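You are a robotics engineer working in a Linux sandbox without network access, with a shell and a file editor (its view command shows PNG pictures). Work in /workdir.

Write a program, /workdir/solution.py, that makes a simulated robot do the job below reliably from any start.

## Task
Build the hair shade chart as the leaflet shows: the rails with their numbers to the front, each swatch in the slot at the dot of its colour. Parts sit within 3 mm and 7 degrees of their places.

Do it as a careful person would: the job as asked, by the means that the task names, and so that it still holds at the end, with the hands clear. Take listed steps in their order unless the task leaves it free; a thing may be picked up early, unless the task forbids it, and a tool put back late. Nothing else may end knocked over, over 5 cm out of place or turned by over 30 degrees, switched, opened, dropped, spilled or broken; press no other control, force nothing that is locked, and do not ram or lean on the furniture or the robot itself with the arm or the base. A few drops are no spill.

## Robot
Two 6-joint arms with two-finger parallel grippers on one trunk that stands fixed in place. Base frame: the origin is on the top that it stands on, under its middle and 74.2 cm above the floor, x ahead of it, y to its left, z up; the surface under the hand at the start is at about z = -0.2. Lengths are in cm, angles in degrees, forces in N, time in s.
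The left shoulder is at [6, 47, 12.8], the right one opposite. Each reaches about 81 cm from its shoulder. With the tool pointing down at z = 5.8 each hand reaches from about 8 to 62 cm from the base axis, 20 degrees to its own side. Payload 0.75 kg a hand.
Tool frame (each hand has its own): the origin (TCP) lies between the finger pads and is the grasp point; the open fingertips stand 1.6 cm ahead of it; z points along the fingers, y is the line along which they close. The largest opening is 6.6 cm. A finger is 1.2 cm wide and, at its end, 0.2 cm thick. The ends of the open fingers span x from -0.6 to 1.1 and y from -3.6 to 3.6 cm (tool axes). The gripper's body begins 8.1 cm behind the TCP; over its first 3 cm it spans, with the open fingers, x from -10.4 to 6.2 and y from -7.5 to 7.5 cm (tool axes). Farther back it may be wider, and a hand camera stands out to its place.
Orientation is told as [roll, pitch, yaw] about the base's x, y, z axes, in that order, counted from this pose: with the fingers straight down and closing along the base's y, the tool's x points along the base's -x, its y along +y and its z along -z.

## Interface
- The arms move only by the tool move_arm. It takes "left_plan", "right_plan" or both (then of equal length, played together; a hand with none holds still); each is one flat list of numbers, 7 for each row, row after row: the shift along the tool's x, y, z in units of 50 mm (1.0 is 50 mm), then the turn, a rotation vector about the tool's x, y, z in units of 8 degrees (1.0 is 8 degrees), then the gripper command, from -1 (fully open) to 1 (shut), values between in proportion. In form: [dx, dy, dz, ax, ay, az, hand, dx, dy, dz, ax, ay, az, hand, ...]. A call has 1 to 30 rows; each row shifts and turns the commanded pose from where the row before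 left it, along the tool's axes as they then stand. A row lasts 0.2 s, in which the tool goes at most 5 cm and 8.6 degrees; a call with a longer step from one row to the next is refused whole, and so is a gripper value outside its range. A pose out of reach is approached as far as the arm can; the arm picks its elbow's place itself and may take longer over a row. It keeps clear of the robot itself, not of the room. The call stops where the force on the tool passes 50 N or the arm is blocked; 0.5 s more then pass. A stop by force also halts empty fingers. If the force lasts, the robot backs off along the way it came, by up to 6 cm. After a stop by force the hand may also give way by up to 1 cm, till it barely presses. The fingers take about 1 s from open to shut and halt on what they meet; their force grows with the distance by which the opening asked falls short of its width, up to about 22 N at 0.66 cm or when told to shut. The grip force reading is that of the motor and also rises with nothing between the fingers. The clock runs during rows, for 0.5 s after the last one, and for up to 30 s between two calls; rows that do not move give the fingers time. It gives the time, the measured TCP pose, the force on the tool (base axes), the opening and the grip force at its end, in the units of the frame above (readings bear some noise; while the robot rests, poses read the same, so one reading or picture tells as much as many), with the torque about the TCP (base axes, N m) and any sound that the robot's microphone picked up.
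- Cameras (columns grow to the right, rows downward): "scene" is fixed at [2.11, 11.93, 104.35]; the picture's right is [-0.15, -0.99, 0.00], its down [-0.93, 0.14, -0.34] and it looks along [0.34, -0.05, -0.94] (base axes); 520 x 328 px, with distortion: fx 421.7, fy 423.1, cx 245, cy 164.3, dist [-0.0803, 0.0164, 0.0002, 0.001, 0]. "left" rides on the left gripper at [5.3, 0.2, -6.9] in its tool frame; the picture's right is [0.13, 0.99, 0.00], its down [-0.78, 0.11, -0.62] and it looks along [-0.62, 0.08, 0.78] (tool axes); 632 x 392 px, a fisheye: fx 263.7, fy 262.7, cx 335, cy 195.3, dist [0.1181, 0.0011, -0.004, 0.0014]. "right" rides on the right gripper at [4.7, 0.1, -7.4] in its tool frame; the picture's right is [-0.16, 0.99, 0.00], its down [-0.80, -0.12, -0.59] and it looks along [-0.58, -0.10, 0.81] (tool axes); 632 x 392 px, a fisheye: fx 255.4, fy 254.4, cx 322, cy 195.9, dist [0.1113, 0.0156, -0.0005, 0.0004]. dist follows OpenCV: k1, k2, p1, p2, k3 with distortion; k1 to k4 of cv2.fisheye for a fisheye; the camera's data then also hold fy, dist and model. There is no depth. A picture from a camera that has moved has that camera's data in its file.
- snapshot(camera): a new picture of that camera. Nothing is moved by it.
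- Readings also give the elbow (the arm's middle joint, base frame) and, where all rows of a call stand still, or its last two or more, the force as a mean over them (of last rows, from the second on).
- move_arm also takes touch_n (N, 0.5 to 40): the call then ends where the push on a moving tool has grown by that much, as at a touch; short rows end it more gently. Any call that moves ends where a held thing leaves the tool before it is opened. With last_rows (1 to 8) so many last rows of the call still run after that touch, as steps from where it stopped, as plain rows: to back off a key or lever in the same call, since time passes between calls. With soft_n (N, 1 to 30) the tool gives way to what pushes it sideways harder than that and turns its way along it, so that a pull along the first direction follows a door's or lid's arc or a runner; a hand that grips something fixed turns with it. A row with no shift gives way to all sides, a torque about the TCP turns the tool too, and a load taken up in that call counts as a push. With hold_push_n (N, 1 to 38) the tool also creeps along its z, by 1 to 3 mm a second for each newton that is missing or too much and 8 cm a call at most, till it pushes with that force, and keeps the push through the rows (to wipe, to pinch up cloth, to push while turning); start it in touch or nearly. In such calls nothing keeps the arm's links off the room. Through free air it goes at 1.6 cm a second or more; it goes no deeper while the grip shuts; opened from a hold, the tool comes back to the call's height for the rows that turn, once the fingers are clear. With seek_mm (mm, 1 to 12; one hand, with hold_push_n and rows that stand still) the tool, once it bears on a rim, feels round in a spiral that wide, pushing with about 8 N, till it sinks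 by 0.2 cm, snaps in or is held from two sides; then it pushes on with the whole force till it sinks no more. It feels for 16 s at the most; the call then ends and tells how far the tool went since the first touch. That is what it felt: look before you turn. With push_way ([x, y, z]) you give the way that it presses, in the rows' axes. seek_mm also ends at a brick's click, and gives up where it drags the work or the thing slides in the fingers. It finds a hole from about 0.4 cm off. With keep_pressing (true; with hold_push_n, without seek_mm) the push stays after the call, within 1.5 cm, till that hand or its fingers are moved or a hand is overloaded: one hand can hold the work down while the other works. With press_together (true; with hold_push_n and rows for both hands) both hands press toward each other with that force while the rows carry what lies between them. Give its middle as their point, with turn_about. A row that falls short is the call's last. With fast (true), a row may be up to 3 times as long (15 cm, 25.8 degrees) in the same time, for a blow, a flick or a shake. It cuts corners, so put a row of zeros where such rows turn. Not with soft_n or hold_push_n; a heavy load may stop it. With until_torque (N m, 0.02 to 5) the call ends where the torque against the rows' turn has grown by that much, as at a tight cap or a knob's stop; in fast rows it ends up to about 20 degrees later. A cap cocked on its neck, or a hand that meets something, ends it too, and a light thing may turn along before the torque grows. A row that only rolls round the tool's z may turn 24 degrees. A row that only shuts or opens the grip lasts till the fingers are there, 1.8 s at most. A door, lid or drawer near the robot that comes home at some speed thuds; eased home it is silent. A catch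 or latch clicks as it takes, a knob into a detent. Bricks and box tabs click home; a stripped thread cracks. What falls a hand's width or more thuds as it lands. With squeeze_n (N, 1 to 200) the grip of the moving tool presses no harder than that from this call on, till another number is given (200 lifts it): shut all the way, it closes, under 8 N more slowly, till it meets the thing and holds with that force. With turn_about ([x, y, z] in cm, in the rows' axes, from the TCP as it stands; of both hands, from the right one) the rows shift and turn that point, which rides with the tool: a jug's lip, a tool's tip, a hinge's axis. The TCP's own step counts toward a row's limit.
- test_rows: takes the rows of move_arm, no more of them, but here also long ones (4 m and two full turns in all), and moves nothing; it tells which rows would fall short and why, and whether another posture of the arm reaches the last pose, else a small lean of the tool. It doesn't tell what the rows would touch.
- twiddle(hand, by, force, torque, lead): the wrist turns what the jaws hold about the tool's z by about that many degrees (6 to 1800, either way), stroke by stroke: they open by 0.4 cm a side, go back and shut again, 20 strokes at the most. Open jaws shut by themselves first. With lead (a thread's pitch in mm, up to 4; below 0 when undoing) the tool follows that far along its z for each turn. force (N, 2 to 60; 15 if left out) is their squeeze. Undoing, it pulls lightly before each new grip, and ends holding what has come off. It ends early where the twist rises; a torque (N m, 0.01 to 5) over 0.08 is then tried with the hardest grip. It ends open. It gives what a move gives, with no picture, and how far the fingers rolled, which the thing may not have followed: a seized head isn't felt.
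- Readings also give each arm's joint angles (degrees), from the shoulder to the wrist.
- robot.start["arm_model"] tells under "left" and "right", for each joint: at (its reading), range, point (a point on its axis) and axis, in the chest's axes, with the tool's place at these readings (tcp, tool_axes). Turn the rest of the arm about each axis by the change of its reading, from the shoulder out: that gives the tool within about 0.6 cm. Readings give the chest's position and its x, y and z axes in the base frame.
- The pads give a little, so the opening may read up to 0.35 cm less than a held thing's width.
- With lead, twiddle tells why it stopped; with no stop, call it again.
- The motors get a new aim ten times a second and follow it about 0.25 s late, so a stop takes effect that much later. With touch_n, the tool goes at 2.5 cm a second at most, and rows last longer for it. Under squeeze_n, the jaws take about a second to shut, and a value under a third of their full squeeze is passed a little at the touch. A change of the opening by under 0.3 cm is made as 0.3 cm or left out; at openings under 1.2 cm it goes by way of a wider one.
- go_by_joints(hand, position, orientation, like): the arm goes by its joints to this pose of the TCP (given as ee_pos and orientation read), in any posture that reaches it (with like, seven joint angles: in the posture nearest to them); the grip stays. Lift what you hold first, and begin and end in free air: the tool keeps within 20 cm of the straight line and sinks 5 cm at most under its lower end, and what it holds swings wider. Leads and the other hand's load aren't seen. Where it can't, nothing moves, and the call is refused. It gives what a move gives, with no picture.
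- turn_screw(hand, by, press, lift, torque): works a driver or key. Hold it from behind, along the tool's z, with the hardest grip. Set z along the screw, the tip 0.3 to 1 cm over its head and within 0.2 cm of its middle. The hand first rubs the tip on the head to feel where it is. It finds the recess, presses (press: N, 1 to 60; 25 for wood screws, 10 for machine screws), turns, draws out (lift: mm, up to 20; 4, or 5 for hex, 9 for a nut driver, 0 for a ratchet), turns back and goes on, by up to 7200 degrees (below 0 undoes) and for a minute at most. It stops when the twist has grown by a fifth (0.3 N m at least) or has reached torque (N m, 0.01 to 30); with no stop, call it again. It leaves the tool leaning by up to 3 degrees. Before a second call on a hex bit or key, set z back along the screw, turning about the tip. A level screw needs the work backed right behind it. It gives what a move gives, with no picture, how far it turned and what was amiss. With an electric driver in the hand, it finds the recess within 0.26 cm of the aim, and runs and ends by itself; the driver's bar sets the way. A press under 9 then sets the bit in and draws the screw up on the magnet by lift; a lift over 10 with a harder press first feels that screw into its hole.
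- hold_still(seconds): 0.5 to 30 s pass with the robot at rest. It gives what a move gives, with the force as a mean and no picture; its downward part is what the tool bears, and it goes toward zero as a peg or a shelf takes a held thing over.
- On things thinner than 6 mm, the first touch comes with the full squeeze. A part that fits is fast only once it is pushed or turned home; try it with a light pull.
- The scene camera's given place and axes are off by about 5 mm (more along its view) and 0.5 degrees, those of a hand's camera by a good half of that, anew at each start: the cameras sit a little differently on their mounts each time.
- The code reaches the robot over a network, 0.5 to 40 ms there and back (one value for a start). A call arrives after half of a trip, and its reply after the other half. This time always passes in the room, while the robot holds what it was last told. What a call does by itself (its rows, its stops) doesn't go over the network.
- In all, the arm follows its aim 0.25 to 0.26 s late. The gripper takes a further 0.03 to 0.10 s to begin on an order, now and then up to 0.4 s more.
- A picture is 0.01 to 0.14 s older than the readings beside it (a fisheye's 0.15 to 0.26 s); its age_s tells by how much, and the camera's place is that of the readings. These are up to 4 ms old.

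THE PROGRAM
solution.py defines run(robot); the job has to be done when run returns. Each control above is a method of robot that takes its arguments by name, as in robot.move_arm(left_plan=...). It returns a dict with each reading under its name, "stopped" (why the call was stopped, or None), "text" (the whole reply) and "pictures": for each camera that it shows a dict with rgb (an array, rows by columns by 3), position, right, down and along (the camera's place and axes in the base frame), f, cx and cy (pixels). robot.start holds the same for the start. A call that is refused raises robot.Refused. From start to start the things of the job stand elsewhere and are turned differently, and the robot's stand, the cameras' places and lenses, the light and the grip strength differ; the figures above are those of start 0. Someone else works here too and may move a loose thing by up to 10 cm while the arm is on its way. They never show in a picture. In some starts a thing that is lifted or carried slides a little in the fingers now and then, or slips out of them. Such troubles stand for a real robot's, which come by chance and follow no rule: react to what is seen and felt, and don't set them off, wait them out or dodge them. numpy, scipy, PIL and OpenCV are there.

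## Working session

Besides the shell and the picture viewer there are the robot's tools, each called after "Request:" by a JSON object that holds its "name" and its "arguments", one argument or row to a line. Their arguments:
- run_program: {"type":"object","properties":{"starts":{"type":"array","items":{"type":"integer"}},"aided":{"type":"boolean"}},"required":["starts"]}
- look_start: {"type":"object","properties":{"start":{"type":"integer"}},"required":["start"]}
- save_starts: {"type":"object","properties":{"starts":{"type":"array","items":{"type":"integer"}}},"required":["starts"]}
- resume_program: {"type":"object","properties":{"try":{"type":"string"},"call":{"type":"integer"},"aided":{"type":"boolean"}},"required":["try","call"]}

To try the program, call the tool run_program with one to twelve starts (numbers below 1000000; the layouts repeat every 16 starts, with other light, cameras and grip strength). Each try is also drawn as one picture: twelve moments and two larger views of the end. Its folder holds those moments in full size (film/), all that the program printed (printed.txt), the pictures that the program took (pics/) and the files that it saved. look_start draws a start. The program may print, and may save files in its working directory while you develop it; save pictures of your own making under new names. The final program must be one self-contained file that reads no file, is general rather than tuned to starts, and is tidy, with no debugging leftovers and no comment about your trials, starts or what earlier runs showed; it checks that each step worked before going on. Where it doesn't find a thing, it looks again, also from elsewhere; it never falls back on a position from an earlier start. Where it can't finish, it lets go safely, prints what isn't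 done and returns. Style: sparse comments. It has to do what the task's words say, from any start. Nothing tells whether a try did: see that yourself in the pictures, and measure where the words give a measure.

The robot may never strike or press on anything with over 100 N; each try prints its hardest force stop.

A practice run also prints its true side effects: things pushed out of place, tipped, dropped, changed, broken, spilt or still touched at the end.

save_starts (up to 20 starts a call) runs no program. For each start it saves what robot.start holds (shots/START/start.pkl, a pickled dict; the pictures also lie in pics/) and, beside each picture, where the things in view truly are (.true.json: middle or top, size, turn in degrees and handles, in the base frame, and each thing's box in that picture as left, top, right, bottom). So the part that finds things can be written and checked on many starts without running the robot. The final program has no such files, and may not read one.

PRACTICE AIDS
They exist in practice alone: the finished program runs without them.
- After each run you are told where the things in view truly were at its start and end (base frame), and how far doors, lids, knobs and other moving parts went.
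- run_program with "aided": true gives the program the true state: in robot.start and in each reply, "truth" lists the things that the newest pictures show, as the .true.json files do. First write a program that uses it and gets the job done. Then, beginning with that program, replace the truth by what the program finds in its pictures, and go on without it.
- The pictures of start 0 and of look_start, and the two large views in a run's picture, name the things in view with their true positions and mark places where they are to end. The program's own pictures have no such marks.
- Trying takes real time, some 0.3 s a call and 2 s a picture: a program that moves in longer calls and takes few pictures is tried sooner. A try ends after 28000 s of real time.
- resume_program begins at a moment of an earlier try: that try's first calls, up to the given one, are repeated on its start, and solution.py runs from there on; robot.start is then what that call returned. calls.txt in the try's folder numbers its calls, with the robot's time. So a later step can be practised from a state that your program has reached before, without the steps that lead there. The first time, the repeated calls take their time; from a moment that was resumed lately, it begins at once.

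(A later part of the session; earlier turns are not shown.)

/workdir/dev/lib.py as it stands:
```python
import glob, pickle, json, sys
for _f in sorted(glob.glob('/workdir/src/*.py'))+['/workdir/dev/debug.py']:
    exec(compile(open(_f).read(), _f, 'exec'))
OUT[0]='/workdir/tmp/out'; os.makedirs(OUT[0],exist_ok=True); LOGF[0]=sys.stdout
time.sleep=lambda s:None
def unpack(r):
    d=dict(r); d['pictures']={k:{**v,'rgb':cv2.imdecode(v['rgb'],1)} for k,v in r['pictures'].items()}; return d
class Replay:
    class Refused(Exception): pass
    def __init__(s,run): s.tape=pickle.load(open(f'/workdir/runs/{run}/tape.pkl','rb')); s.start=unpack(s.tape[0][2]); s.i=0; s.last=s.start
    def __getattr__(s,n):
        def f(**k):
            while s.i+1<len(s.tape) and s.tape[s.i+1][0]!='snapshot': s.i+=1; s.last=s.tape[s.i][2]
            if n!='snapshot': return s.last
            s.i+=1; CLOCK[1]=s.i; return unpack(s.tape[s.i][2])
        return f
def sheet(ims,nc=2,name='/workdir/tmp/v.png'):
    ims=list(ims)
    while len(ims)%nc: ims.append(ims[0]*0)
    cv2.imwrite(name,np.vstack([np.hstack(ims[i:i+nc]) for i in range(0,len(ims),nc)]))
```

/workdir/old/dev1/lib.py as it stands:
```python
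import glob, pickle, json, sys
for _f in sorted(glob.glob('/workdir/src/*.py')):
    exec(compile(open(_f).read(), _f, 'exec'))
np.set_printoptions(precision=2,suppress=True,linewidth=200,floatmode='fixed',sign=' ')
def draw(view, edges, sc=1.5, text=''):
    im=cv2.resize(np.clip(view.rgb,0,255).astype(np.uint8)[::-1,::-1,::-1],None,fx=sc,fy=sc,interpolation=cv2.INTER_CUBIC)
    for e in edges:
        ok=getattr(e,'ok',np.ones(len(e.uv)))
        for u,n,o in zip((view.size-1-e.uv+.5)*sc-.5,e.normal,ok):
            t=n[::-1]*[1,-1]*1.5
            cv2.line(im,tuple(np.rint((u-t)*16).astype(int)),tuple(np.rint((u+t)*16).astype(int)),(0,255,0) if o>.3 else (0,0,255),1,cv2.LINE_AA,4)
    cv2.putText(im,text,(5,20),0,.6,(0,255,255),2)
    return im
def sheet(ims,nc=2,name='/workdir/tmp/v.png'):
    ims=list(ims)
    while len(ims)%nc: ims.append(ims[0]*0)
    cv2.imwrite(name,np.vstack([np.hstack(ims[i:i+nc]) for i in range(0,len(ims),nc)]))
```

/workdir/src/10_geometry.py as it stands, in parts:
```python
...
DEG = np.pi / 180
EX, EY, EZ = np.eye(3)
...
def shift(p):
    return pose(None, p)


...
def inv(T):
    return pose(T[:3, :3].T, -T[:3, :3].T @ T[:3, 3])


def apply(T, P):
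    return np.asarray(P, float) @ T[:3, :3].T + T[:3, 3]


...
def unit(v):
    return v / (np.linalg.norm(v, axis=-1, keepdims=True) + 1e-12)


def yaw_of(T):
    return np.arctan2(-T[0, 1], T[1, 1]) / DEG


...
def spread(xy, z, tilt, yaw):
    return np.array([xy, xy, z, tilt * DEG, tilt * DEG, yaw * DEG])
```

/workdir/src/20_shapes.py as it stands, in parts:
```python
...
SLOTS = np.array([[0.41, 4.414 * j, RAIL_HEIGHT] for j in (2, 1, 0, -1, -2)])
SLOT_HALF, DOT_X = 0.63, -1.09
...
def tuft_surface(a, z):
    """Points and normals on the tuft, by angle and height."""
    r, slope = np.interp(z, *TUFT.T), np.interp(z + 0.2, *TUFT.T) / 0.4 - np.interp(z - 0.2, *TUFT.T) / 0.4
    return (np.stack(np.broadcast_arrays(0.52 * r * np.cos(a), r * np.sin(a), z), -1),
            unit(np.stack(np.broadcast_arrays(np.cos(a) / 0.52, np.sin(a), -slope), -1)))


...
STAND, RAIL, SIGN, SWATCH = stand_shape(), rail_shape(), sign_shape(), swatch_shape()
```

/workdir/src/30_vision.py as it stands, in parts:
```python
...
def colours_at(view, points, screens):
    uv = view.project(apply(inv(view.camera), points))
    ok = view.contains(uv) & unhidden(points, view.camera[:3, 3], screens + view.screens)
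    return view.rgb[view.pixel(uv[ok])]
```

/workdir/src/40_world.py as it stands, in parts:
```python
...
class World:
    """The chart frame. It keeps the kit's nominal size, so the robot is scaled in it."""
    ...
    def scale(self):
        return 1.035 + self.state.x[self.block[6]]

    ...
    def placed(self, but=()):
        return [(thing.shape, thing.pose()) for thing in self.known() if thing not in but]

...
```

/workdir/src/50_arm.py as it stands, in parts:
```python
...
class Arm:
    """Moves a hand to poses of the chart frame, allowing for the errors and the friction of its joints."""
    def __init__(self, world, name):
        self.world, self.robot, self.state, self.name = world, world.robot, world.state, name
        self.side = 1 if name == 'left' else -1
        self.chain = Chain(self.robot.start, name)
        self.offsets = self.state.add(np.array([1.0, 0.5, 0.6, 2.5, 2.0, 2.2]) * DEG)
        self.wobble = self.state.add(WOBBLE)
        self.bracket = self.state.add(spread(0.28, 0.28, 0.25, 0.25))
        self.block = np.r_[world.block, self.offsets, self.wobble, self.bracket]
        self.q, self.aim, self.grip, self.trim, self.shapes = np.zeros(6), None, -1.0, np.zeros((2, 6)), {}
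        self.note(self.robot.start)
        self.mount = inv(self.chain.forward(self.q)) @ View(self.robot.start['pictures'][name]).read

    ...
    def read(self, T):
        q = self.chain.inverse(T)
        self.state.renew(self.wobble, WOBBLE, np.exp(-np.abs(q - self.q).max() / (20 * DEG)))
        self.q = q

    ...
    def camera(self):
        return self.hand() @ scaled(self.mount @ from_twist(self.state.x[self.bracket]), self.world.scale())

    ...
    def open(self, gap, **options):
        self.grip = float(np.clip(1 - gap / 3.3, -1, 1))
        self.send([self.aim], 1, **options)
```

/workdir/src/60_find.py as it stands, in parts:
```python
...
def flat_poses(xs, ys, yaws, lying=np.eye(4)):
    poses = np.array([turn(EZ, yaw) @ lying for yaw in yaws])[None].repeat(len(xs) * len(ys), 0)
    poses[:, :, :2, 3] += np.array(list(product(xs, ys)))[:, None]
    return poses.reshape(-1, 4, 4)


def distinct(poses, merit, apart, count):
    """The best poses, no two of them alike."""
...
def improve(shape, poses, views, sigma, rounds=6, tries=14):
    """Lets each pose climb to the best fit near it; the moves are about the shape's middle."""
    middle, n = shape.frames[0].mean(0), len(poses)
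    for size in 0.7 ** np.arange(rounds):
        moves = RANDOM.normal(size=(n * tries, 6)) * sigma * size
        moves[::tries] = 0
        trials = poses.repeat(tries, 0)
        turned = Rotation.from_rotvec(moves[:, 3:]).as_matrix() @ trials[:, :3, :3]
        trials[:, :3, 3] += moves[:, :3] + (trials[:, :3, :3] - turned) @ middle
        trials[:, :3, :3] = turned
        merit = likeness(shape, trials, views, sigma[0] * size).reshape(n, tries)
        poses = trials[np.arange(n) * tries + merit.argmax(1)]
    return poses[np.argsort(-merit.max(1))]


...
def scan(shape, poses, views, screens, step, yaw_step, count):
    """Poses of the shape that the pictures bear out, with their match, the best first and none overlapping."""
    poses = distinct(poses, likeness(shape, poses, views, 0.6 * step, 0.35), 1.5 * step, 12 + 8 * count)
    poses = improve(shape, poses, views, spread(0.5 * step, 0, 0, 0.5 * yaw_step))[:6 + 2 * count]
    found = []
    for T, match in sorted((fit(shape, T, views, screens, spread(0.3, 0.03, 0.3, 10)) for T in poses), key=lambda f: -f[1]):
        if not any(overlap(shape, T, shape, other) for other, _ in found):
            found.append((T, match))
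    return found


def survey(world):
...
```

View /workdir/tmp/v.png

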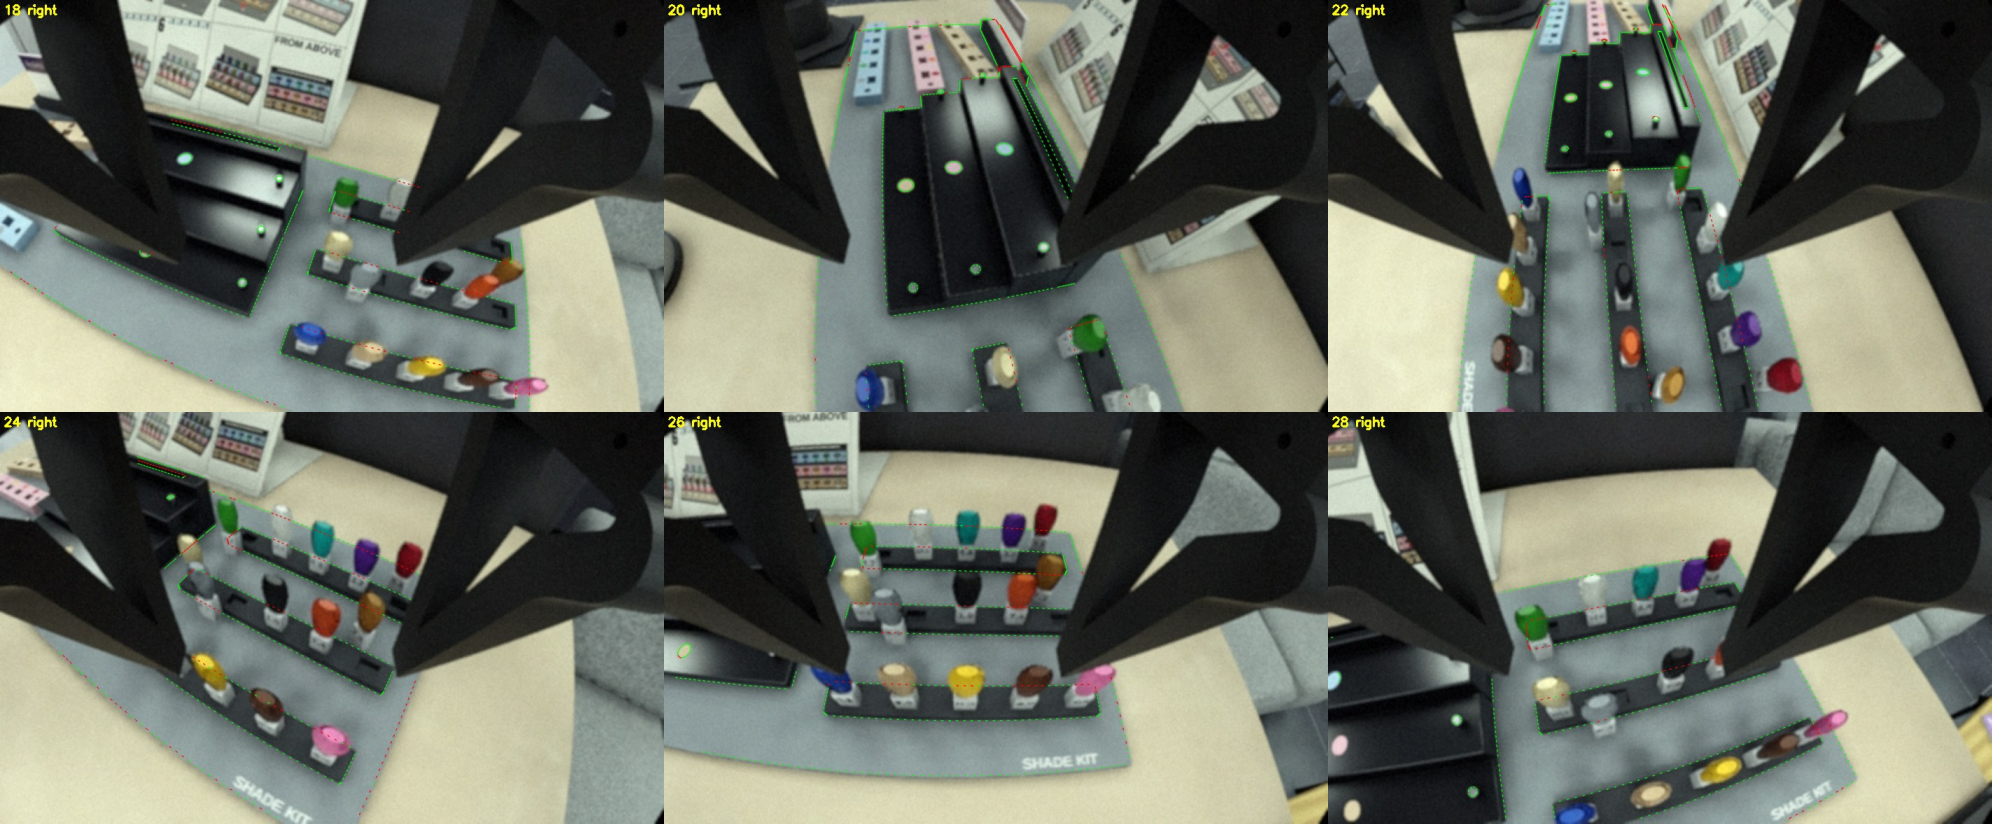

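Request:
{"name": "run_program", "arguments": {
  "starts": [5,7,12,15],
  "aided": true
}}

```text
start 5: the program ran to its end; ended at 49 s after 31 calls; force stops 0; side effects: none; picture: runs/009_start5/film.png
truly, at the start (base frame, cm): header sign middle [49.8, 32.1, 5.6], turned 85.0 degrees; natural shade rail middle [41.8, 31.1, 1.1], turned -93.0 degrees; hair swatch middle [40.0, -33.9, 3.8], turned -95.0 degrees; hair swatch middle [23.7, -27.6, 3.8], turned -95.0 degrees; hair swatch middle [33.4, -14.2, 3.8], turned -93.0 degrees; hair swatch middle [24.6, -18.1, 3.8], turned -95.0 degrees; hair swatch middle [41.4, -19.7, 3.8], turned 85.0 degrees; warm shade rail middle [35.0, 33.5, 1.1], turned -95.0 degrees; hair swatch middle [40.9, -24.4, 3.8], turned -95.0 degrees; hair swatch middle [38.2, -27.2, 3.8], turned -103.0 degrees; hair swatch middle [24.1, -22.8, 3.8], turned -95.0 degrees; hair swatch middle [23.2, -32.3, 3.8], turned -95.0 degrees; hair swatch middle [32.1, -28.4, 3.8], turned -101.0 degrees; cool shade rail middle [28.1, 34.2, 1.1], turned -95.0 degrees; hair swatch middle [33.0, -18.9, 3.8], turned -95.0 degrees; hair swatch middle [25.0, -13.4, 3.8], turned -95.0 degrees
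truly, at the end (base frame, cm): header sign middle [49.8, 32.1, 5.6], turned 85.0 degrees; natural shade rail middle [41.8, 31.1, 1.1], turned -93.0 degrees; hair swatch middle [40.0, -33.9, 3.8], turned -95.0 degrees; hair swatch middle [23.7, -27.6, 3.8], turned -95.0 degrees; hair swatch middle [33.4, -14.2, 3.8], turned -93.0 degrees; hair swatch middle [24.6, -18.1, 3.8], turned -95.0 degrees; hair swatch middle [41.4, -19.7, 3.8], turned 85.0 degrees; warm shade rail middle [35.0, 33.5, 1.1], turned -95.0 degrees; hair swatch middle [40.9, -24.4, 3.8], turned -95.0 degrees; hair swatch middle [38.2, -27.2, 3.8], turned -103.0 degrees; hair swatch middle [24.1, -22.8, 3.8], turned -95.0 degrees; hair swatch middle [23.2, -32.3, 3.8], turned -95.0 degrees; hair swatch middle [32.1, -28.4, 3.8], turned -101.0 degrees; cool shade rail middle [28.1, 34.2, 1.1], turned -95.0 degrees; hair swatch middle [33.0, -18.9, 3.8], turned -95.0 degrees; hair swatch middle [25.0, -13.4, 3.8], turned -95.0 degrees

start 7: the program ran to its end; ended at 46 s after 31 calls; force stops 0; side effects: none; picture: runs/009_start7/film.png
truly, at the start (base frame, cm): header sign middle [41.9, 24.8, 5.2], turned 95.0 degrees; natural shade rail middle [35.5, 23.5, 1.0], turned -84.0 degrees; hair swatch middle [42.7, -24.6, 3.5], turned 95.0 degrees; hair swatch middle [27.6, -34.8, 3.5], turned -85.0 degrees; hair swatch middle [42.3, -20.1, 3.5], turned 95.0 degrees; hair swatch middle [26.9, -25.9, 3.5], turned -85.0 degrees; hair swatch middle [46.1, -37.6, 3.5], turned 81.0 degrees; warm shade rail middle [27.5, 24.8, 1.0], turned -84.0 degrees; hair swatch middle [40.9, -28.1, 3.5], turned 95.0 degrees; hair swatch middle [35.9, -38.6, 3.5], turned -85.0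 degrees; hair swatch middle [27.3, -30.4, 3.5], turned -85.0 degrees; hair swatch middle [28.0, -39.3, 3.5], turned -85.0 degrees; hair swatch middle [35.2, -29.7, 3.5], turned 88.0 degrees; cool shade rail middle [21.4, 23.1, 1.0], turned -85.0 degrees; hair swatch middle [34.4, -20.7, 3.5], turned -85.0 degrees; hair swatch middle [26.5, -21.4, 3.5], turned -85.0 degrees
truly, at the end (base frame, cm): header sign middle [41.9, 24.8, 5.2], turned 95.0 degrees; natural shade rail middle [35.5, 23.5, 1.0], turned -84.0 degrees; hair swatch middle [42.7, -24.6, 3.5], turned 95.0 degrees; hair swatch middle [27.6, -34.8, 3.5], turned -85.0 degrees; hair swatch middle [42.3, -20.1, 3.5], turned 95.0 degrees; hair swatch middle [26.9, -25.9, 3.5], turned -85.0 degrees; hair swatch middle [46.1, -37.6, 3.5], turned 81.0 degrees; warm shade rail middle [27.5, 24.8, 1.0], turned -84.0 degrees; hair swatch middle [40.9, -28.1, 3.5], turned 95.0 degrees; hair swatch middle [35.9, -38.6, 3.5], turned -85.0 degrees; hair swatch middle [27.3, -30.4, 3.5], turned -85.0 degrees; hair swatch middle [28.0, -39.3, 3.5], turned -85.0 degrees; hair swatch middle [35.2, -29.7, 3.5], turned 88.0 degrees; cool shade rail middle [21.4, 23.1, 1.0], turned -85.0 degrees; hair swatch middle [34.4, -20.7, 3.5], turned -85.0 degrees; hair swatch middle [26.5, -21.4, 3.5], turned -85.0 degrees

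start 12: the program ran to its end; ended at 47 s after 31 calls; force stops 0; side effects: none; picture: runs/009_start12/film.png
truly, at the start (base frame, cm): header sign middle [39.4, 27.9, 5.5], turned 100.0 degrees; natural shade rail middle [25.2, 25.5, 1.2], turned 100.0 degrees; hair swatch middle [44.7, -22.5, 3.7], turned -86.0 degrees; hair swatch middle [30.2, -34.4, 3.7], turned -80.0 degrees; hair swatch middle [41.6, -18.0, 3.7], turned 85.0 degrees; hair swatch middle [28.7, -25.3, 3.7], turned -80.0 degrees; hair swatch middle [47.1, -36.1, 3.7], turned 100.0 degrees; warm shade rail middle [30.9, 27.5, 1.2], turned 102.0 degrees; hair swatch middle [37.5, -28.4, 3.7], turned -80.0 degrees; hair swatch middle [35.9, -19.4, 3.7], turned 96.0 degrees; hair swatch middle [29.4, -29.8, 3.7], turned -80.0 degrees; hair swatch middle [31.0, -38.9, 3.7], turned -80.0 degrees; hair swatch middle [38.3, -33.0, 3.7], turned -80.0 degrees; cool shade rail middle [18.6, 24.3, 1.2], turned -80.0 degrees; hair swatch middle [43.4, -27.6, 3.7], turned -67.0 degrees; hair swatch middle [27.9, -20.8, 3.7], turned -80.0 degrees
truly, at the end (base frame, cm): header sign middle [39.4, 27.9, 5.5], turned 100.0 degrees; natural shade rail middle [25.2, 25.5, 1.2], turned 100.0 degrees; hair swatch middle [44.7, -22.5, 3.7], turned -86.0 degrees; hair swatch middle [30.2, -34.4, 3.7], turned -80.0 degrees; hair swatch middle [41.6, -18.0, 3.7], turned 85.0 degrees; hair swatch middle [28.7, -25.3, 3.7], turned -80.0 degrees; hair swatch middle [47.1, -36.1, 3.7], turned 100.0 degrees; warm shade rail middle [30.9, 27.5, 1.2], turned 102.0 degrees; hair swatch middle [37.5, -28.4, 3.7], turned -80.0 degrees; hair swatch middle [35.9, -19.4, 3.7], turned 96.0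 degrees; hair swatch middle [29.4, -29.8, 3.7], turned -80.0 degrees; hair swatch middle [31.0, -38.9, 3.7], turned -80.0 degrees; hair swatch middle [38.3, -33.0, 3.7], turned -80.0 degrees; cool shade rail middle [18.6, 24.3, 1.2], turned -80.0 degrees; hair swatch middle [43.4, -27.6, 3.7], turned -67.0 degrees; hair swatch middle [27.9, -20.8, 3.7], turned -80.0 degrees

start 15: the program ran to its end; ended at 47 s after 31 calls; force stops 0; side effects: none; picture: runs/009_start15/film.png
truly, at the start (base frame, cm): header sign middle [40.0, 27.7, 6.0], turned 98.0 degrees; natural shade rail middle [33.2, 27.0, 1.6], turned 104.0 degrees; hair swatch middle [44.1, -23.4, 4.2], turned 98.0 degrees; hair swatch middle [29.2, -35.1, 4.2], turned -82.0 degrees; hair swatch middle [45.5, -32.6, 4.2], turned -83.0 degrees; hair swatch middle [27.8, -25.8, 4.2], turned -82.0 degrees; hair swatch middle [36.6, -29.2, 4.2], turned -82.0 degrees; warm shade rail middle [24.5, 27.1, 1.6], turned 98.0 degrees; hair swatch middle [35.9, -38.8, 4.2], turned 107.0 degrees; hair swatch middle [39.4, -33.1, 4.2], turned -70.0 degrees; hair swatch middle [28.5, -30.5, 4.2], turned -82.0 degrees; hair swatch middle [29.9, -39.7, 4.2], turned -82.0 degrees; hair swatch middle [46.2, -37.2, 4.2], turned -78.0 degrees; cool shade rail middle [18.9, 24.6, 1.6], turned -82.0 degrees; hair swatch middle [44.8, -28.0, 4.2], turned 98.0 degrees; hair swatch middle [27.1, -21.2, 4.2], turned -82.0 degrees
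truly, at the end (base frame, cm): header sign middle [40.0, 27.7, 6.0], turned 98.0 degrees; natural shade rail middle [33.2, 27.0, 1.6], turned 104.0 degrees; hair swatch middle [44.1, -23.4, 4.2], turned 98.0 degrees; hair swatch middle [29.2, -35.1, 4.2], turned -82.0 degrees; hair swatch middle [45.5, -32.6, 4.2], turned -83.0 degrees; hair swatch middle [27.8, -25.8, 4.2], turned -82.0 degrees; hair swatch middle [36.6, -29.2, 4.2], turned -82.0 degrees; warm shade rail middle [24.5, 27.1, 1.6], turned 98.0 degrees; hair swatch middle [35.9, -38.8, 4.2], turned 107.0 degrees; hair swatch middle [39.4, -33.1, 4.2], turned -70.0 degrees; hair swatch middle [28.5, -30.5, 4.2], turned -82.0 degrees; hair swatch middle [29.9, -39.7, 4.2], turned -82.0 degrees; hair swatch middle [46.2, -37.2, 4.2], turned -78.0 degrees; cool shade rail middle [18.9, 24.6, 1.6], turned -82.0 degrees; hair swatch middle [44.8, -28.0, 4.2], turned 98.0 degrees; hair swatch middle [27.1, -21.2, 4.2], turned -82.0 degrees
```

```bash
cd /workdir && export OMP_NUM_THREADS=1 && cat > dev/t1.py <<'E'
exec(open('/workdir/dev/lib.py').read())
import io
RUNS=['008_start0','008_start1','008_start2','008_start3','008_start8','009_start5','009_start7','009_start12','009_start15']
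_sf=Arm.sight_fingers
ims=[]
def sf(s,views):
    e=_sf(s,views); print(s.name,'fingers %.2f'%(e.found/e.expected), s.state.x[s.bracket][:3], s.state.x[s.bracket][3:]/DEG, 'off',s.state.x[s.offsets]/DEG); ims.append(draw(e.view,[e],1.5)[150:450,200:760]); return e
Arm.sight_fingers=sf
for run in RUNS:
    LOGF[0]=io.StringIO()
    w=World(Replay(run)); views=survey(w)
    print(run,'scale',w.scale())
sheet(ims,3)
E
python3 dev/t1.py
```

```text
left fingers 0.99 [ 0.04  0.03 -0.42] [-0.37  0.04  0.14] off [-0.37  0.30 -0.34  1.45  2.28  2.13]
right fingers 0.99 [-0.04  0.12  0.36] [-0.23  0.02 -0.01] off [ 0.10  0.15 -0.48  1.40 -0.33 -3.98]
008_start0 scale 1.0077319830474631
left fingers 0.99 [-0.44  0.01  0.43] [-0.19  0.11  0.07] off [-1.46  0.21 -0.26  1.86  1.58 -1.68]
right fingers 0.99 [-0.29 -0.12  0.42] [ 0.13 -0.06 -0.01] off [ 0.75  0.55 -0.13 -1.15 -0.57  0.79]
008_start1 scale 1.0287722666937669
left fingers 0.97 [-0.29 -0.07 -0.17] [-0.29  0.16 -0.09] off [-0.76 -0.17  0.10 -0.54  0.40 -1.29]
right fingers 0.98 [-0.05 -0.16  0.01] [ 0.04  0.18  0.09] off [-0.03 -0.10 -0.18  1.39 -1.28  4.65]
008_start2 scale 1.0144734298669007
left fingers 0.99 [-0.19  0.00  0.09] [ 0.17 -0.11  0.10] off [-0.18  0.19  0.75  3.83 -2.69  3.94]
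right fingers 0.99 [-0.03 -0.14 -0.21] [-0.15  0.25  0.26] off [ 0.10  0.25  0.20  0.74 -3.25  0.72]
008_start3 scale 1.0619373259338694
left fingers 0.99 [-0.19 -0.30  0.09] [-0.09  0.17 -0.01] off [-0.90 -0.09 -0.13  3.38 -0.77 -2.25]
right fingers 0.99 [ 0.39  0.15  0.32] [ 0.02  0.24  0.06] off [-1.00  0.07 -0.40  2.15  1.15  0.87]
008_start8 scale 1.0154075155925861
left fingers 0.97 [-0.47  0.13  0.60] [-0.14  0.12  0.20] off [ 0.43 -0.10 -0.39  0.84  2.29  2.79]
right fingers 0.98 [ 0.21 -0.05 -0.20] [-0.17 -0.02  0.04] off [ 1.32  0.57  0.04 -2.70 -0.22 -0.62]
009_start5 scale 1.0074107327232649
left fingers 0.99 [-0.48  0.11  0.04] [ 0.26  0.03  0.21] off [ 0.44  0.06  0.85  1.35  0.99  1.55]
right fingers 0.98 [-0.19 -0.01  0.84] [-0.04  0.06 -0.03] off [ 0.51  0.25  0.44 -0.40  0.29 -0.57]
009_start7 scale 1.073417381492921
left fingers 0.99 [-0.15 -0.08  0.22] [ 0.10 -0.04  0.02] off [ 1.52 -0.04  0.44 -1.52  1.10  3.05]
right fingers 0.98 [ 0.18 -0.15  0.40] [-0.18 -0.03 -0.34] off [ 0.19  0.02  0.09  0.68 -0.37  2.45]
009_start12 scale 1.048418713553242
left fingers 0.98 [-0.04 -0.01  0.20] [ 0.00 -0.20  0.13] off [ 0.14 -0.40  0.15 -1.85 -0.18 -3.00]
right fingers 0.97 [ 0.17 -0.18 -0.24] [-0.23  0.08  0.28] off [-0.37 -0.07 -0.18  0.78  1.26 -0.12]
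009_start15 scale 1.0378515521806986
```

View /workdir/tmp/v.png

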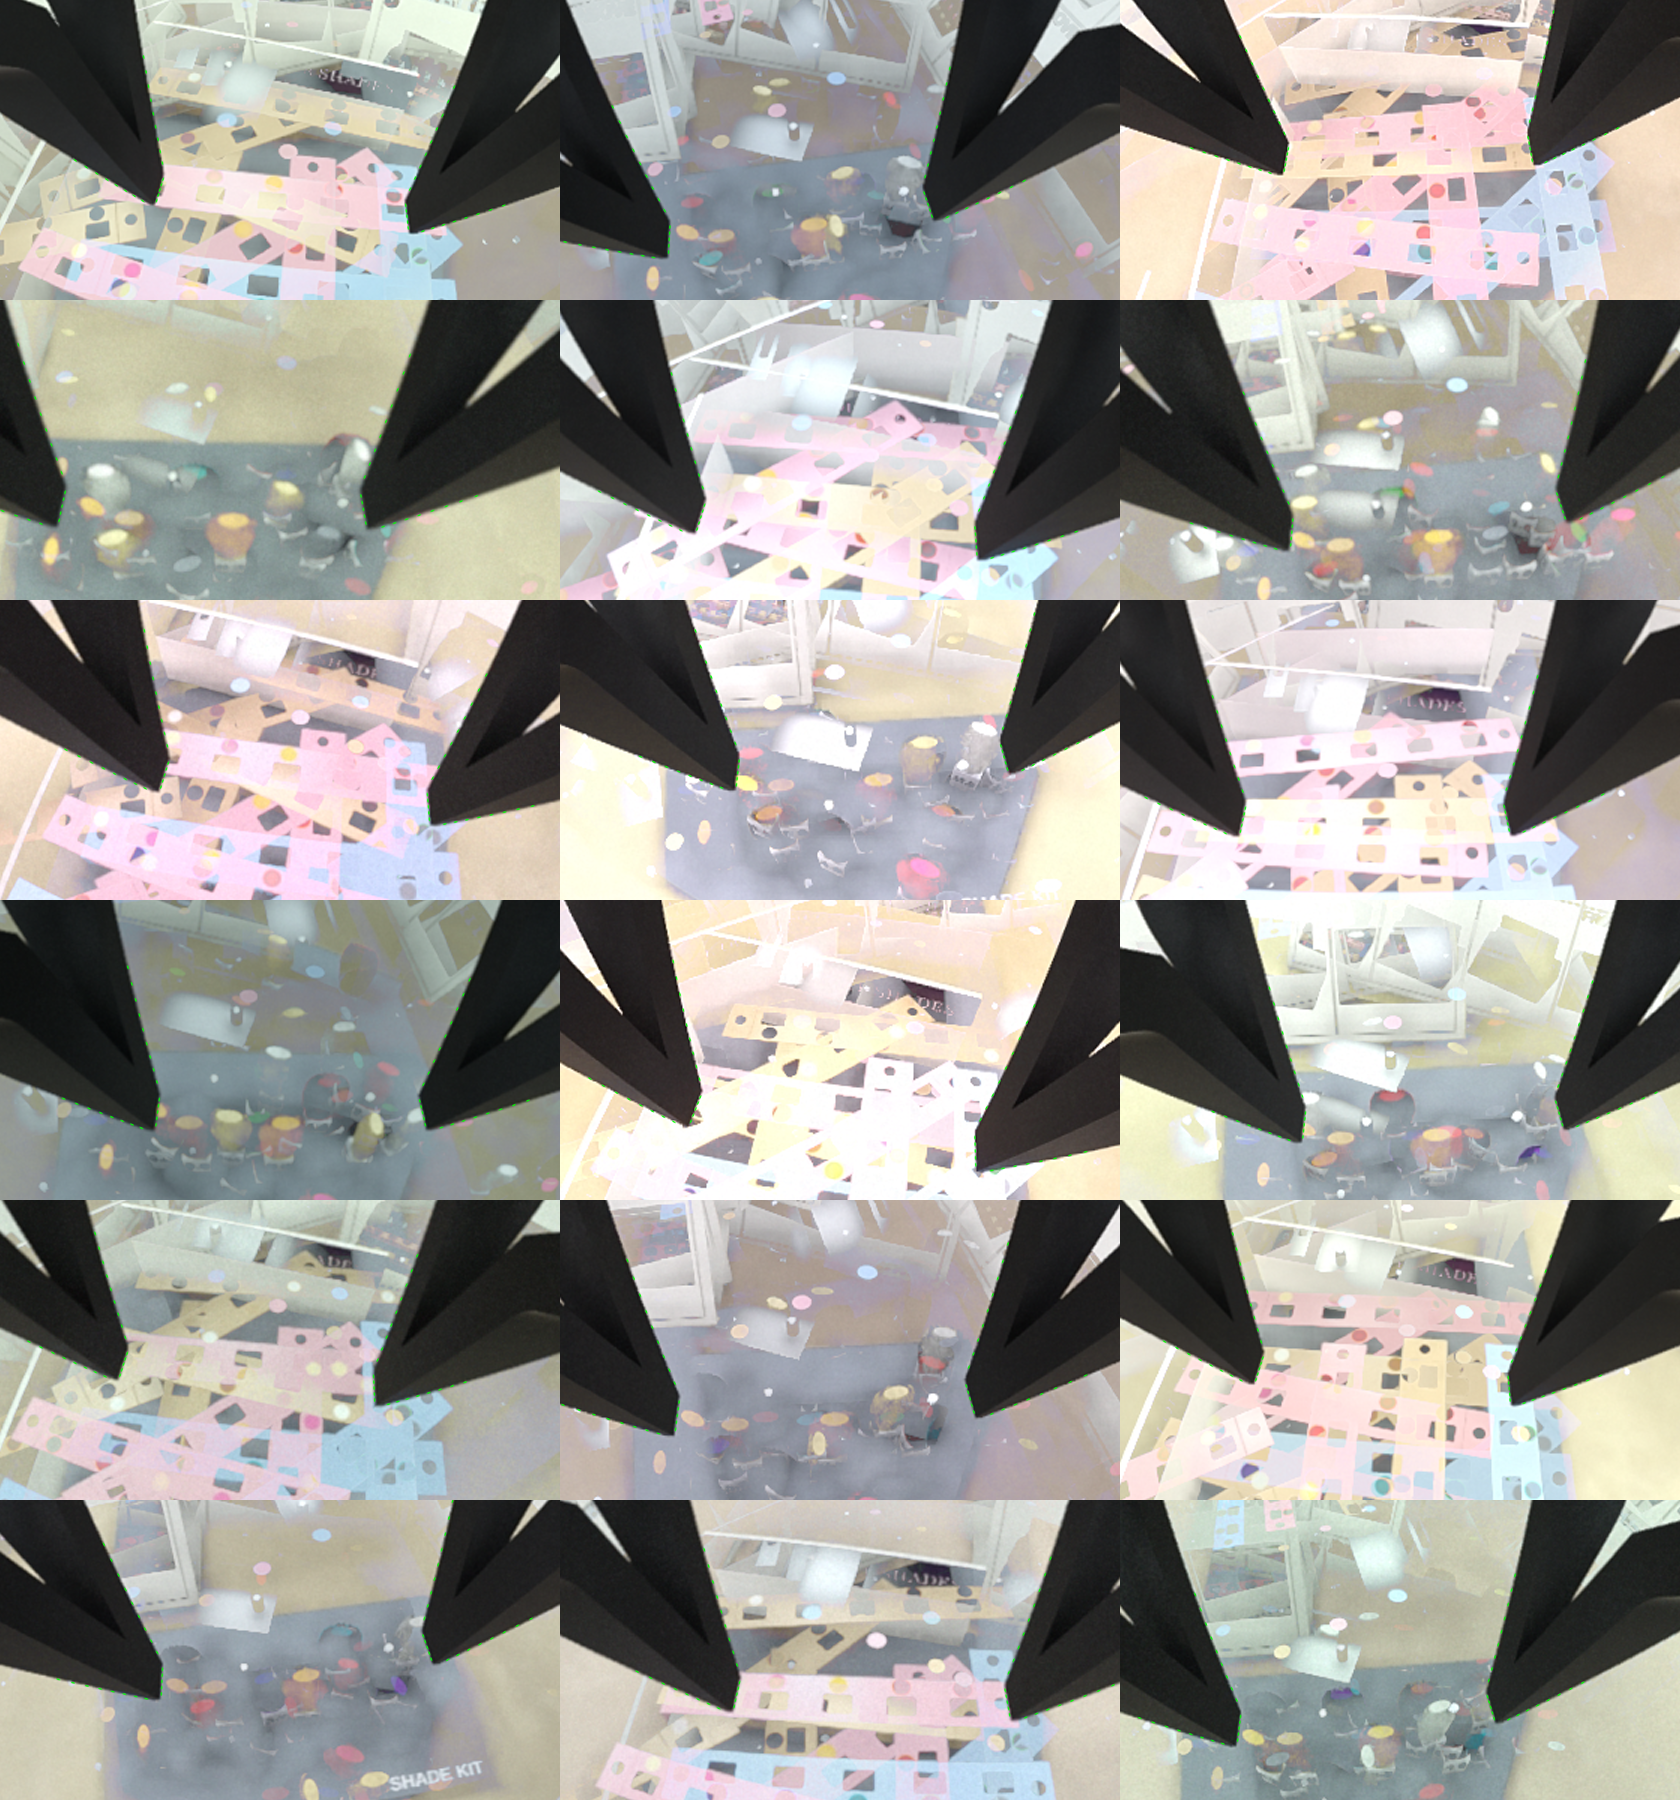

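```bash
cd /workdir && export OMP_NUM_THREADS=1 && sed -i 's/self.bracket = self.state.add(spread(0.28, 0.28, 0.25, 0.25))/self.bracket = self.state.add(spread(0.25, 0.42, 0.25, 0.25))/' src/50_arm.py && cat >> dev/lib.py <<'E'
import io
RUNS=['008_start0','008_start1','008_start2','008_start3','008_start8','009_start5','009_start7','009_start12','009_start15']
def truths(rep):
    d={}
    for n,k,r in rep.tape:
        t=r.get('truth')
        if t is None: continue
        yield n,t
E
cat > dev/t2.py <<'E'
exec(open('/workdir/dev/lib.py').read())
for run in RUNS:
    LOGF[0]=io.StringIO()
    rep=Replay(run); w=World(rep); views=survey(w)
    if run==RUNS[0]: print(str(rep.tape[5][2].get('truth'))[:600])
    t=time.process_time()
    L,R=views[w.left],views[w.right]
    yaws=np.arange(-24,25,4)
    f=scan(RAIL,flat_poses(np.arange(-18,14,1.),np.arange(22,38,1.),np.r_[yaws,yaws+180]),L[2:],w.placed(),1.,4,3)
    print(run,'rails',[(tuple(T[:3,3].round(1)),round(yaw_of(T)),round(m,2)) for T,m in f[:5]].__repr__().replace('np.float64',''),'%.1f'%(time.process_time()-t)); t=time.process_time()
    for z in (0,):
        f=scan(SIGN,flat_poses(np.arange(4,22,1.),np.arange(22,38,1.),np.r_[yaws,yaws+180],shift(z*EZ)),L[2:],w.placed(),1.,4,1)
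        print('  sign',[(tuple(T[:3,3].round(2)),round(yaw_of(T)),round(m,2)) for T,m in f[:3]].__repr__().replace('np.float64',''),'%.1f'%(time.process_time()-t)); t=time.process_time()
    f=scan(SWATCH,flat_poses(np.arange(-14,16,.6),np.arange(-45,-14,.6),(0,)),R[2:]+R[:1],w.placed(),.6,30,15)
    print('  sw',np.array([m for T,m in f]),'%.1f'%(time.process_time()-t))
E
python3 dev/t2.py
```

```text
[{'name': 'header sign', 'centre': [45.9, 39.4, 5.9], 'size': [19.9, 0.5, 10.7], 'yaw': 96.0, 'tilt': 0, 'foot_top_z': [0.5, 11.3]}, {'name': 'natural shade rail', 'centre': [38.5, 39.6, 1.4], 'size': [25.2, 3.8, 1.8], 'yaw': 88.0, 'tilt': 0, 'foot_top_z': [0.5, 2.3]}, {'name': 'hair swatch', 'centre': [37.3, -13.0, 4.1], 'size': [2.5, 1.3, 7.1], 'yaw': 96.0, 'tilt': 0, 'foot_top_z': [0.5, 7.6]}, {'name': 'hair swatch', 'centre': [29.8, -23.3, 4.1], 'size': [2.5, 1.3, 7.1], 'yaw': -84.0, 'tilt': 0, 'foot_top_z': [0.5, 7.6]}, {'name': 'hair swatch', 'centre': [38.2, -22.5, 4.1], 'size': [2.5, 1
008_start0 rails [(((-9.7), (29.1), (0.0)), 0, (0.97)), (((-2.7), (29.1), (0.0)), 180, (0.95)), (((6.8), (28.7), (-0.0)), 172, (0.94))] 3.5
  sign [(((14.13), (27.85), (-0.03)), 0, (0.94))] 1.0
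  sw [ 0.89  0.87  0.87  0.85  0.83  0.82  0.82  0.82  0.82  0.81  0.81  0.79  0.77  0.71] 2.5
008_start1 rails [(((-9.7), (29.1), (-0.0)), 0, (0.97)), (((-1.3), (29.3), (0.0)), -178, (0.95)), (((6.0), (29.2), (0.0)), -170, (0.93))] 4.0
  sign [(((12.35), (29.07), (-0.01)), 0, (0.95))] 1.1
  sw [ 0.84  0.84  0.83  0.79  0.78  0.78  0.76  0.76  0.75  0.74  0.74  0.74  0.70  0.69] 2.6
008_start2 rails [(((-9.8), (29.1), (0.0)), 0, (0.92)), (((4.3), (29.1), (0.0)), -180, (0.91)), (((-2.1), (27.3), (-0.0)), 179, (0.9))] 3.4
  sign [(((10.29), (28.13), (-0.01)), -1, (0.96))] 1.1
  sw [ 0.88  0.87  0.87  0.87  0.84  0.83  0.82  0.80  0.80  0.80  0.76  0.73  0.73  0.71  0.68] 2.7
008_start3 rails [(((-9.7), (29.1), (0.0)), 0, (0.96)), (((-2.7), (29.1), (0.0)), 180, (0.92)), (((6.2), (28.2), (0.0)), 170, (0.92))] 4.0
  sign [(((12.39), (29.09), (0.02)), 0, (0.91))] 1.0
  sw [ 0.89  0.89  0.88  0.87  0.86  0.86  0.86  0.85  0.84  0.84  0.83  0.82  0.82  0.75] 2.6
008_start8 rails [(((-9.8), (29.1), (0.0)), 0, (0.96)), (((4.1), (30.1), (0.0)), -174, (0.93)), (((-2.7), (29.1), (-0.0)), -180, (0.91))] 3.4
  sign [(((12.36), (29.1), (0.01)), 0, (0.93))] 1.0
  sw [ 0.88  0.87  0.86  0.84  0.84  0.82  0.81  0.80  0.80  0.79  0.79  0.78  0.76  0.75  0.74] 2.6
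009_start5 rails [(((-9.7), (29.1), (-0.0)), 0, (0.97)), (((-2.7), (29.1), (0.0)), 0, (0.94)), (((4.4), (27.3), (0.0)), 2, (0.92))] 3.7
  sign [(((12.34), (29.09), (-0.01)), 0, (0.96))] 1.1
  sw [ 0.88  0.87  0.86  0.85  0.84  0.83  0.83  0.81  0.81  0.80  0.80  0.79  0.77] 2.6
009_start7 rails [(((-9.7), (29.1), (-0.0)), 0, (0.97)), (((-3.0), (30.4), (0.0)), 1, (0.95)), (((5.4), (28.3), (0.0)), 2, (0.93))] 3.8
  sign [(((12.37), (29.09), (0.01)), 0, (0.92))] 1.1
  sw [ 0.88  0.88  0.87  0.87  0.86  0.84  0.84  0.84  0.83  0.81  0.77  0.76  0.75  0.74  0.70] 2.7
009_start12 rails [(((-9.7), (29.1), (0.0)), 0, (0.98)), (((3.6), (30.2), (0.0)), -178, (0.94)), (((-2.7), (29.1), (0.0)), -180, (0.92))] 3.5
  sign [(((12.35), (29.08), (0.0)), 0, (0.95))] 1.2
  sw [ 0.88  0.88  0.88  0.87  0.86  0.86  0.85  0.83  0.83  0.83  0.82  0.79  0.74  0.73] 2.7
009_start15 rails [(((-9.8), (29.1), (-0.0)), 0, (0.95)), (((-3.6), (30.8), (-0.0)), 180, (0.94)), (((5.2), (29.4), (0.0)), -175, (0.91))] 3.6
  sign [(((12.36), (29.09), (-0.0)), 0, (0.92))] 1.1
  sw [ 0.88  0.88  0.87  0.85  0.84  0.83  0.82  0.81  0.81  0.80  0.79  0.78  0.78  0.77  0.75] 2.6
```

```bash
cd /workdir && export OMP_NUM_THREADS=1 && python3 - <<'E'
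s=open('src/60_find.py').read()
s=s.replace("""    return poses[np.argsort(-merit.max(1))]
""","""    return poses, merit.max(1)
""")
s=s.replace("""    poses = improve(shape, poses, views, spread(0.5 * step, 0, 0, 0.5 * yaw_step))[:6 + 2 * count]
""","""    poses = distinct(*improve(shape, poses, views, spread(0.5 * step, 0, 0, 0.5 * yaw_step)), 2 * step, 6 + 2 * count)
""")
open('src/60_find.py','w').write(s)
E
cat > dev/t2.py <<'E'
exec(open('/workdir/dev/lib.py').read())
out={}
rows=[]
for run in RUNS:
    LOGF[0]=io.StringIO()
    rep=Replay(run); w=World(rep); views=survey(w)
    L,R=views[w.left],views[w.right]
    yaws=np.arange(-24,25,4)
    f=scan(RAIL,flat_poses(np.arange(-18,14,1.),np.arange(22,38,1.),np.r_[yaws,yaws+180]),L[2:],w.placed(),1.,4,3)[:3]
    f.sort(key=lambda f:f[0][0,3])
    scr=w.placed()+[(RAIL,T) for T,_ in f]
    def col(views,T,P,scr,q=50): return np.percentile(np.vstack([colours_at(v,apply(T,P),scr) for v in views]),q,axis=0)
    rails=[]
    for T,m in f:
        top=col(L[2:],T,[(x,y,1.72) for x in (-1,0,1) for y in (-6.6,-2.2,2.2,6.6)],scr)
        side=col(L,T,[(x,y,z) for x in (-1.9,1.9) for y in (-11,-6.6,-2.2,2.2,6.6,11) for z in (.8,1.2)],scr)
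        dots=[col(L[2:],T,[(DOT_X+a,s[1]+b,1.72) for a in(-.15,.15) for b in (-.15,.15)],scr) for s in SLOTS]
        rails.append((top,side,np.array(dots)))
    matL=col(L,np.eye(4),[(x,y,0) for x in range(-13,8,2) for y in (14.5,15.5)],scr)
    f=scan(SWATCH,flat_poses(np.arange(-14,16,.6),np.arange(-45,-14,.6),(0,)),R[2:]+R[:1],w.placed(),.6,30,15)
    print(run,'  sw',np.array([m for T,m in f]))
    f=f[:15]; scr=w.placed()+[(SWATCH,T) for T,_ in f]
    P,n=tuft_surface(np.arange(24)[:,None]*np.pi/12,np.linspace(4.2,6.6,5)); P,n=P.reshape(-1,3),n.reshape(-1,3)
    sw=[]
    for T,m in f:
        c=[]
        for v in R[2:]:
            k=(unit(apply(inv(T),v.camera[:3,3])-P)*n).sum(1)>0.35
            if k.any(): c.append(colours_at(v,apply(T,P[k]),scr))
        c=np.vstack(c)
        top=col(R[2:],T,[(0,y,7.05) for y in (-.3,0,.3)],scr)
        foot=col(R[2:],T,[(-.6,y,z) for y in (-.5,0,.5) for z in (1.2,1.6,2,2.4)],scr,70)
        sw.append((T,np.median(c,0),top,foot))
    mat=col(R[2:],np.eye(4),[(x,y,0) for x in (-12,-4,4.5) for y in range(-40,-15,2)],scr)
    out[run]=(rails,matL,sw,mat)
    row=[]
    for top,side,dots in rails: row+=[(top,side)]+[(d,d) for d in dots]
    row+=[(matL,mat)]+[(s[2],s[1]) for s in sorted(sw,key=lambda s:np.arctan2(s[1][1]-s[1][2],s[1][0]-s[1][1]))]
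    rows.append(np.array(row).transpose(1,0,2))
pickle.dump(out,open('tmp/col.pkl','wb'))
cv2.imwrite('tmp/v.png',cv2.resize(np.vstack(rows).astype(np.uint8)[...,::-1],None,fx=36,fy=26,interpolation=0))
E
python3 dev/t2.py
```

```text
008_start0   sw [ 0.89  0.87  0.86  0.85  0.83  0.82  0.81  0.81  0.81  0.81  0.81  0.78  0.77  0.75  0.71  0.35  0.34  0.32  0.31  0.31  0.30  0.30  0.29  0.28  0.27  0.26  0.26  0.24  0.23  0.22  0.18]
008_start1   sw [ 0.84  0.83  0.82  0.81  0.77  0.76  0.76  0.76  0.75  0.74  0.74  0.73  0.69  0.68  0.57  0.33  0.32  0.31  0.29  0.27  0.27  0.26  0.25  0.24  0.23  0.22  0.22  0.22  0.22  0.21]
008_start2   sw [ 0.88  0.88  0.87  0.85  0.84  0.83  0.82  0.79  0.79  0.79  0.78  0.73  0.72  0.70  0.69  0.36  0.35  0.33  0.32  0.32  0.31  0.31  0.31  0.28  0.27  0.26  0.25  0.24  0.22  0.21  0.20  0.17]
008_start3   sw [ 0.88  0.88  0.88  0.87  0.86  0.86  0.86  0.84  0.84  0.83  0.82  0.81  0.80  0.75  0.69  0.38  0.35  0.34  0.34  0.34  0.32  0.31  0.31  0.31  0.31  0.30  0.29  0.29  0.29  0.28  0.28  0.27  0.26]
008_start8   sw [ 0.88  0.86  0.86  0.85  0.84  0.82  0.81  0.80  0.80  0.79  0.78  0.77  0.76  0.75  0.73  0.36  0.35  0.32  0.32  0.30  0.30  0.29  0.25  0.24  0.24  0.24  0.23  0.22  0.20  0.17]
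009_start5   sw [ 0.88  0.86  0.85  0.84  0.84  0.84  0.83  0.82  0.81  0.81  0.80  0.80  0.79  0.78  0.74  0.41  0.37  0.35  0.31  0.30  0.30  0.30  0.30  0.29  0.29  0.28  0.27  0.27  0.27  0.26  0.26  0.25]
009_start7   sw [ 0.89  0.88  0.87  0.86  0.85  0.84  0.84  0.83  0.81  0.80  0.76  0.75  0.73  0.73  0.70  0.40  0.33  0.32  0.32  0.30  0.30  0.30  0.29  0.28  0.28  0.28  0.28  0.26  0.26  0.25  0.22  0.21]
009_start12   sw [ 0.88  0.88  0.87  0.87  0.86  0.85  0.84  0.84  0.83  0.82  0.81  0.80  0.79  0.74  0.71  0.40  0.38  0.37  0.36  0.35  0.32  0.32  0.28  0.28  0.27  0.27  0.26  0.25]
009_start15   sw [ 0.88  0.88  0.86  0.84  0.84  0.83  0.82  0.81  0.81  0.81  0.79  0.78  0.78  0.77  0.75  0.43  0.42  0.40  0.36  0.35  0.31  0.30  0.30  0.30  0.30  0.29  0.27  0.27  0.25  0.25  0.25  0.23  0.23]
```

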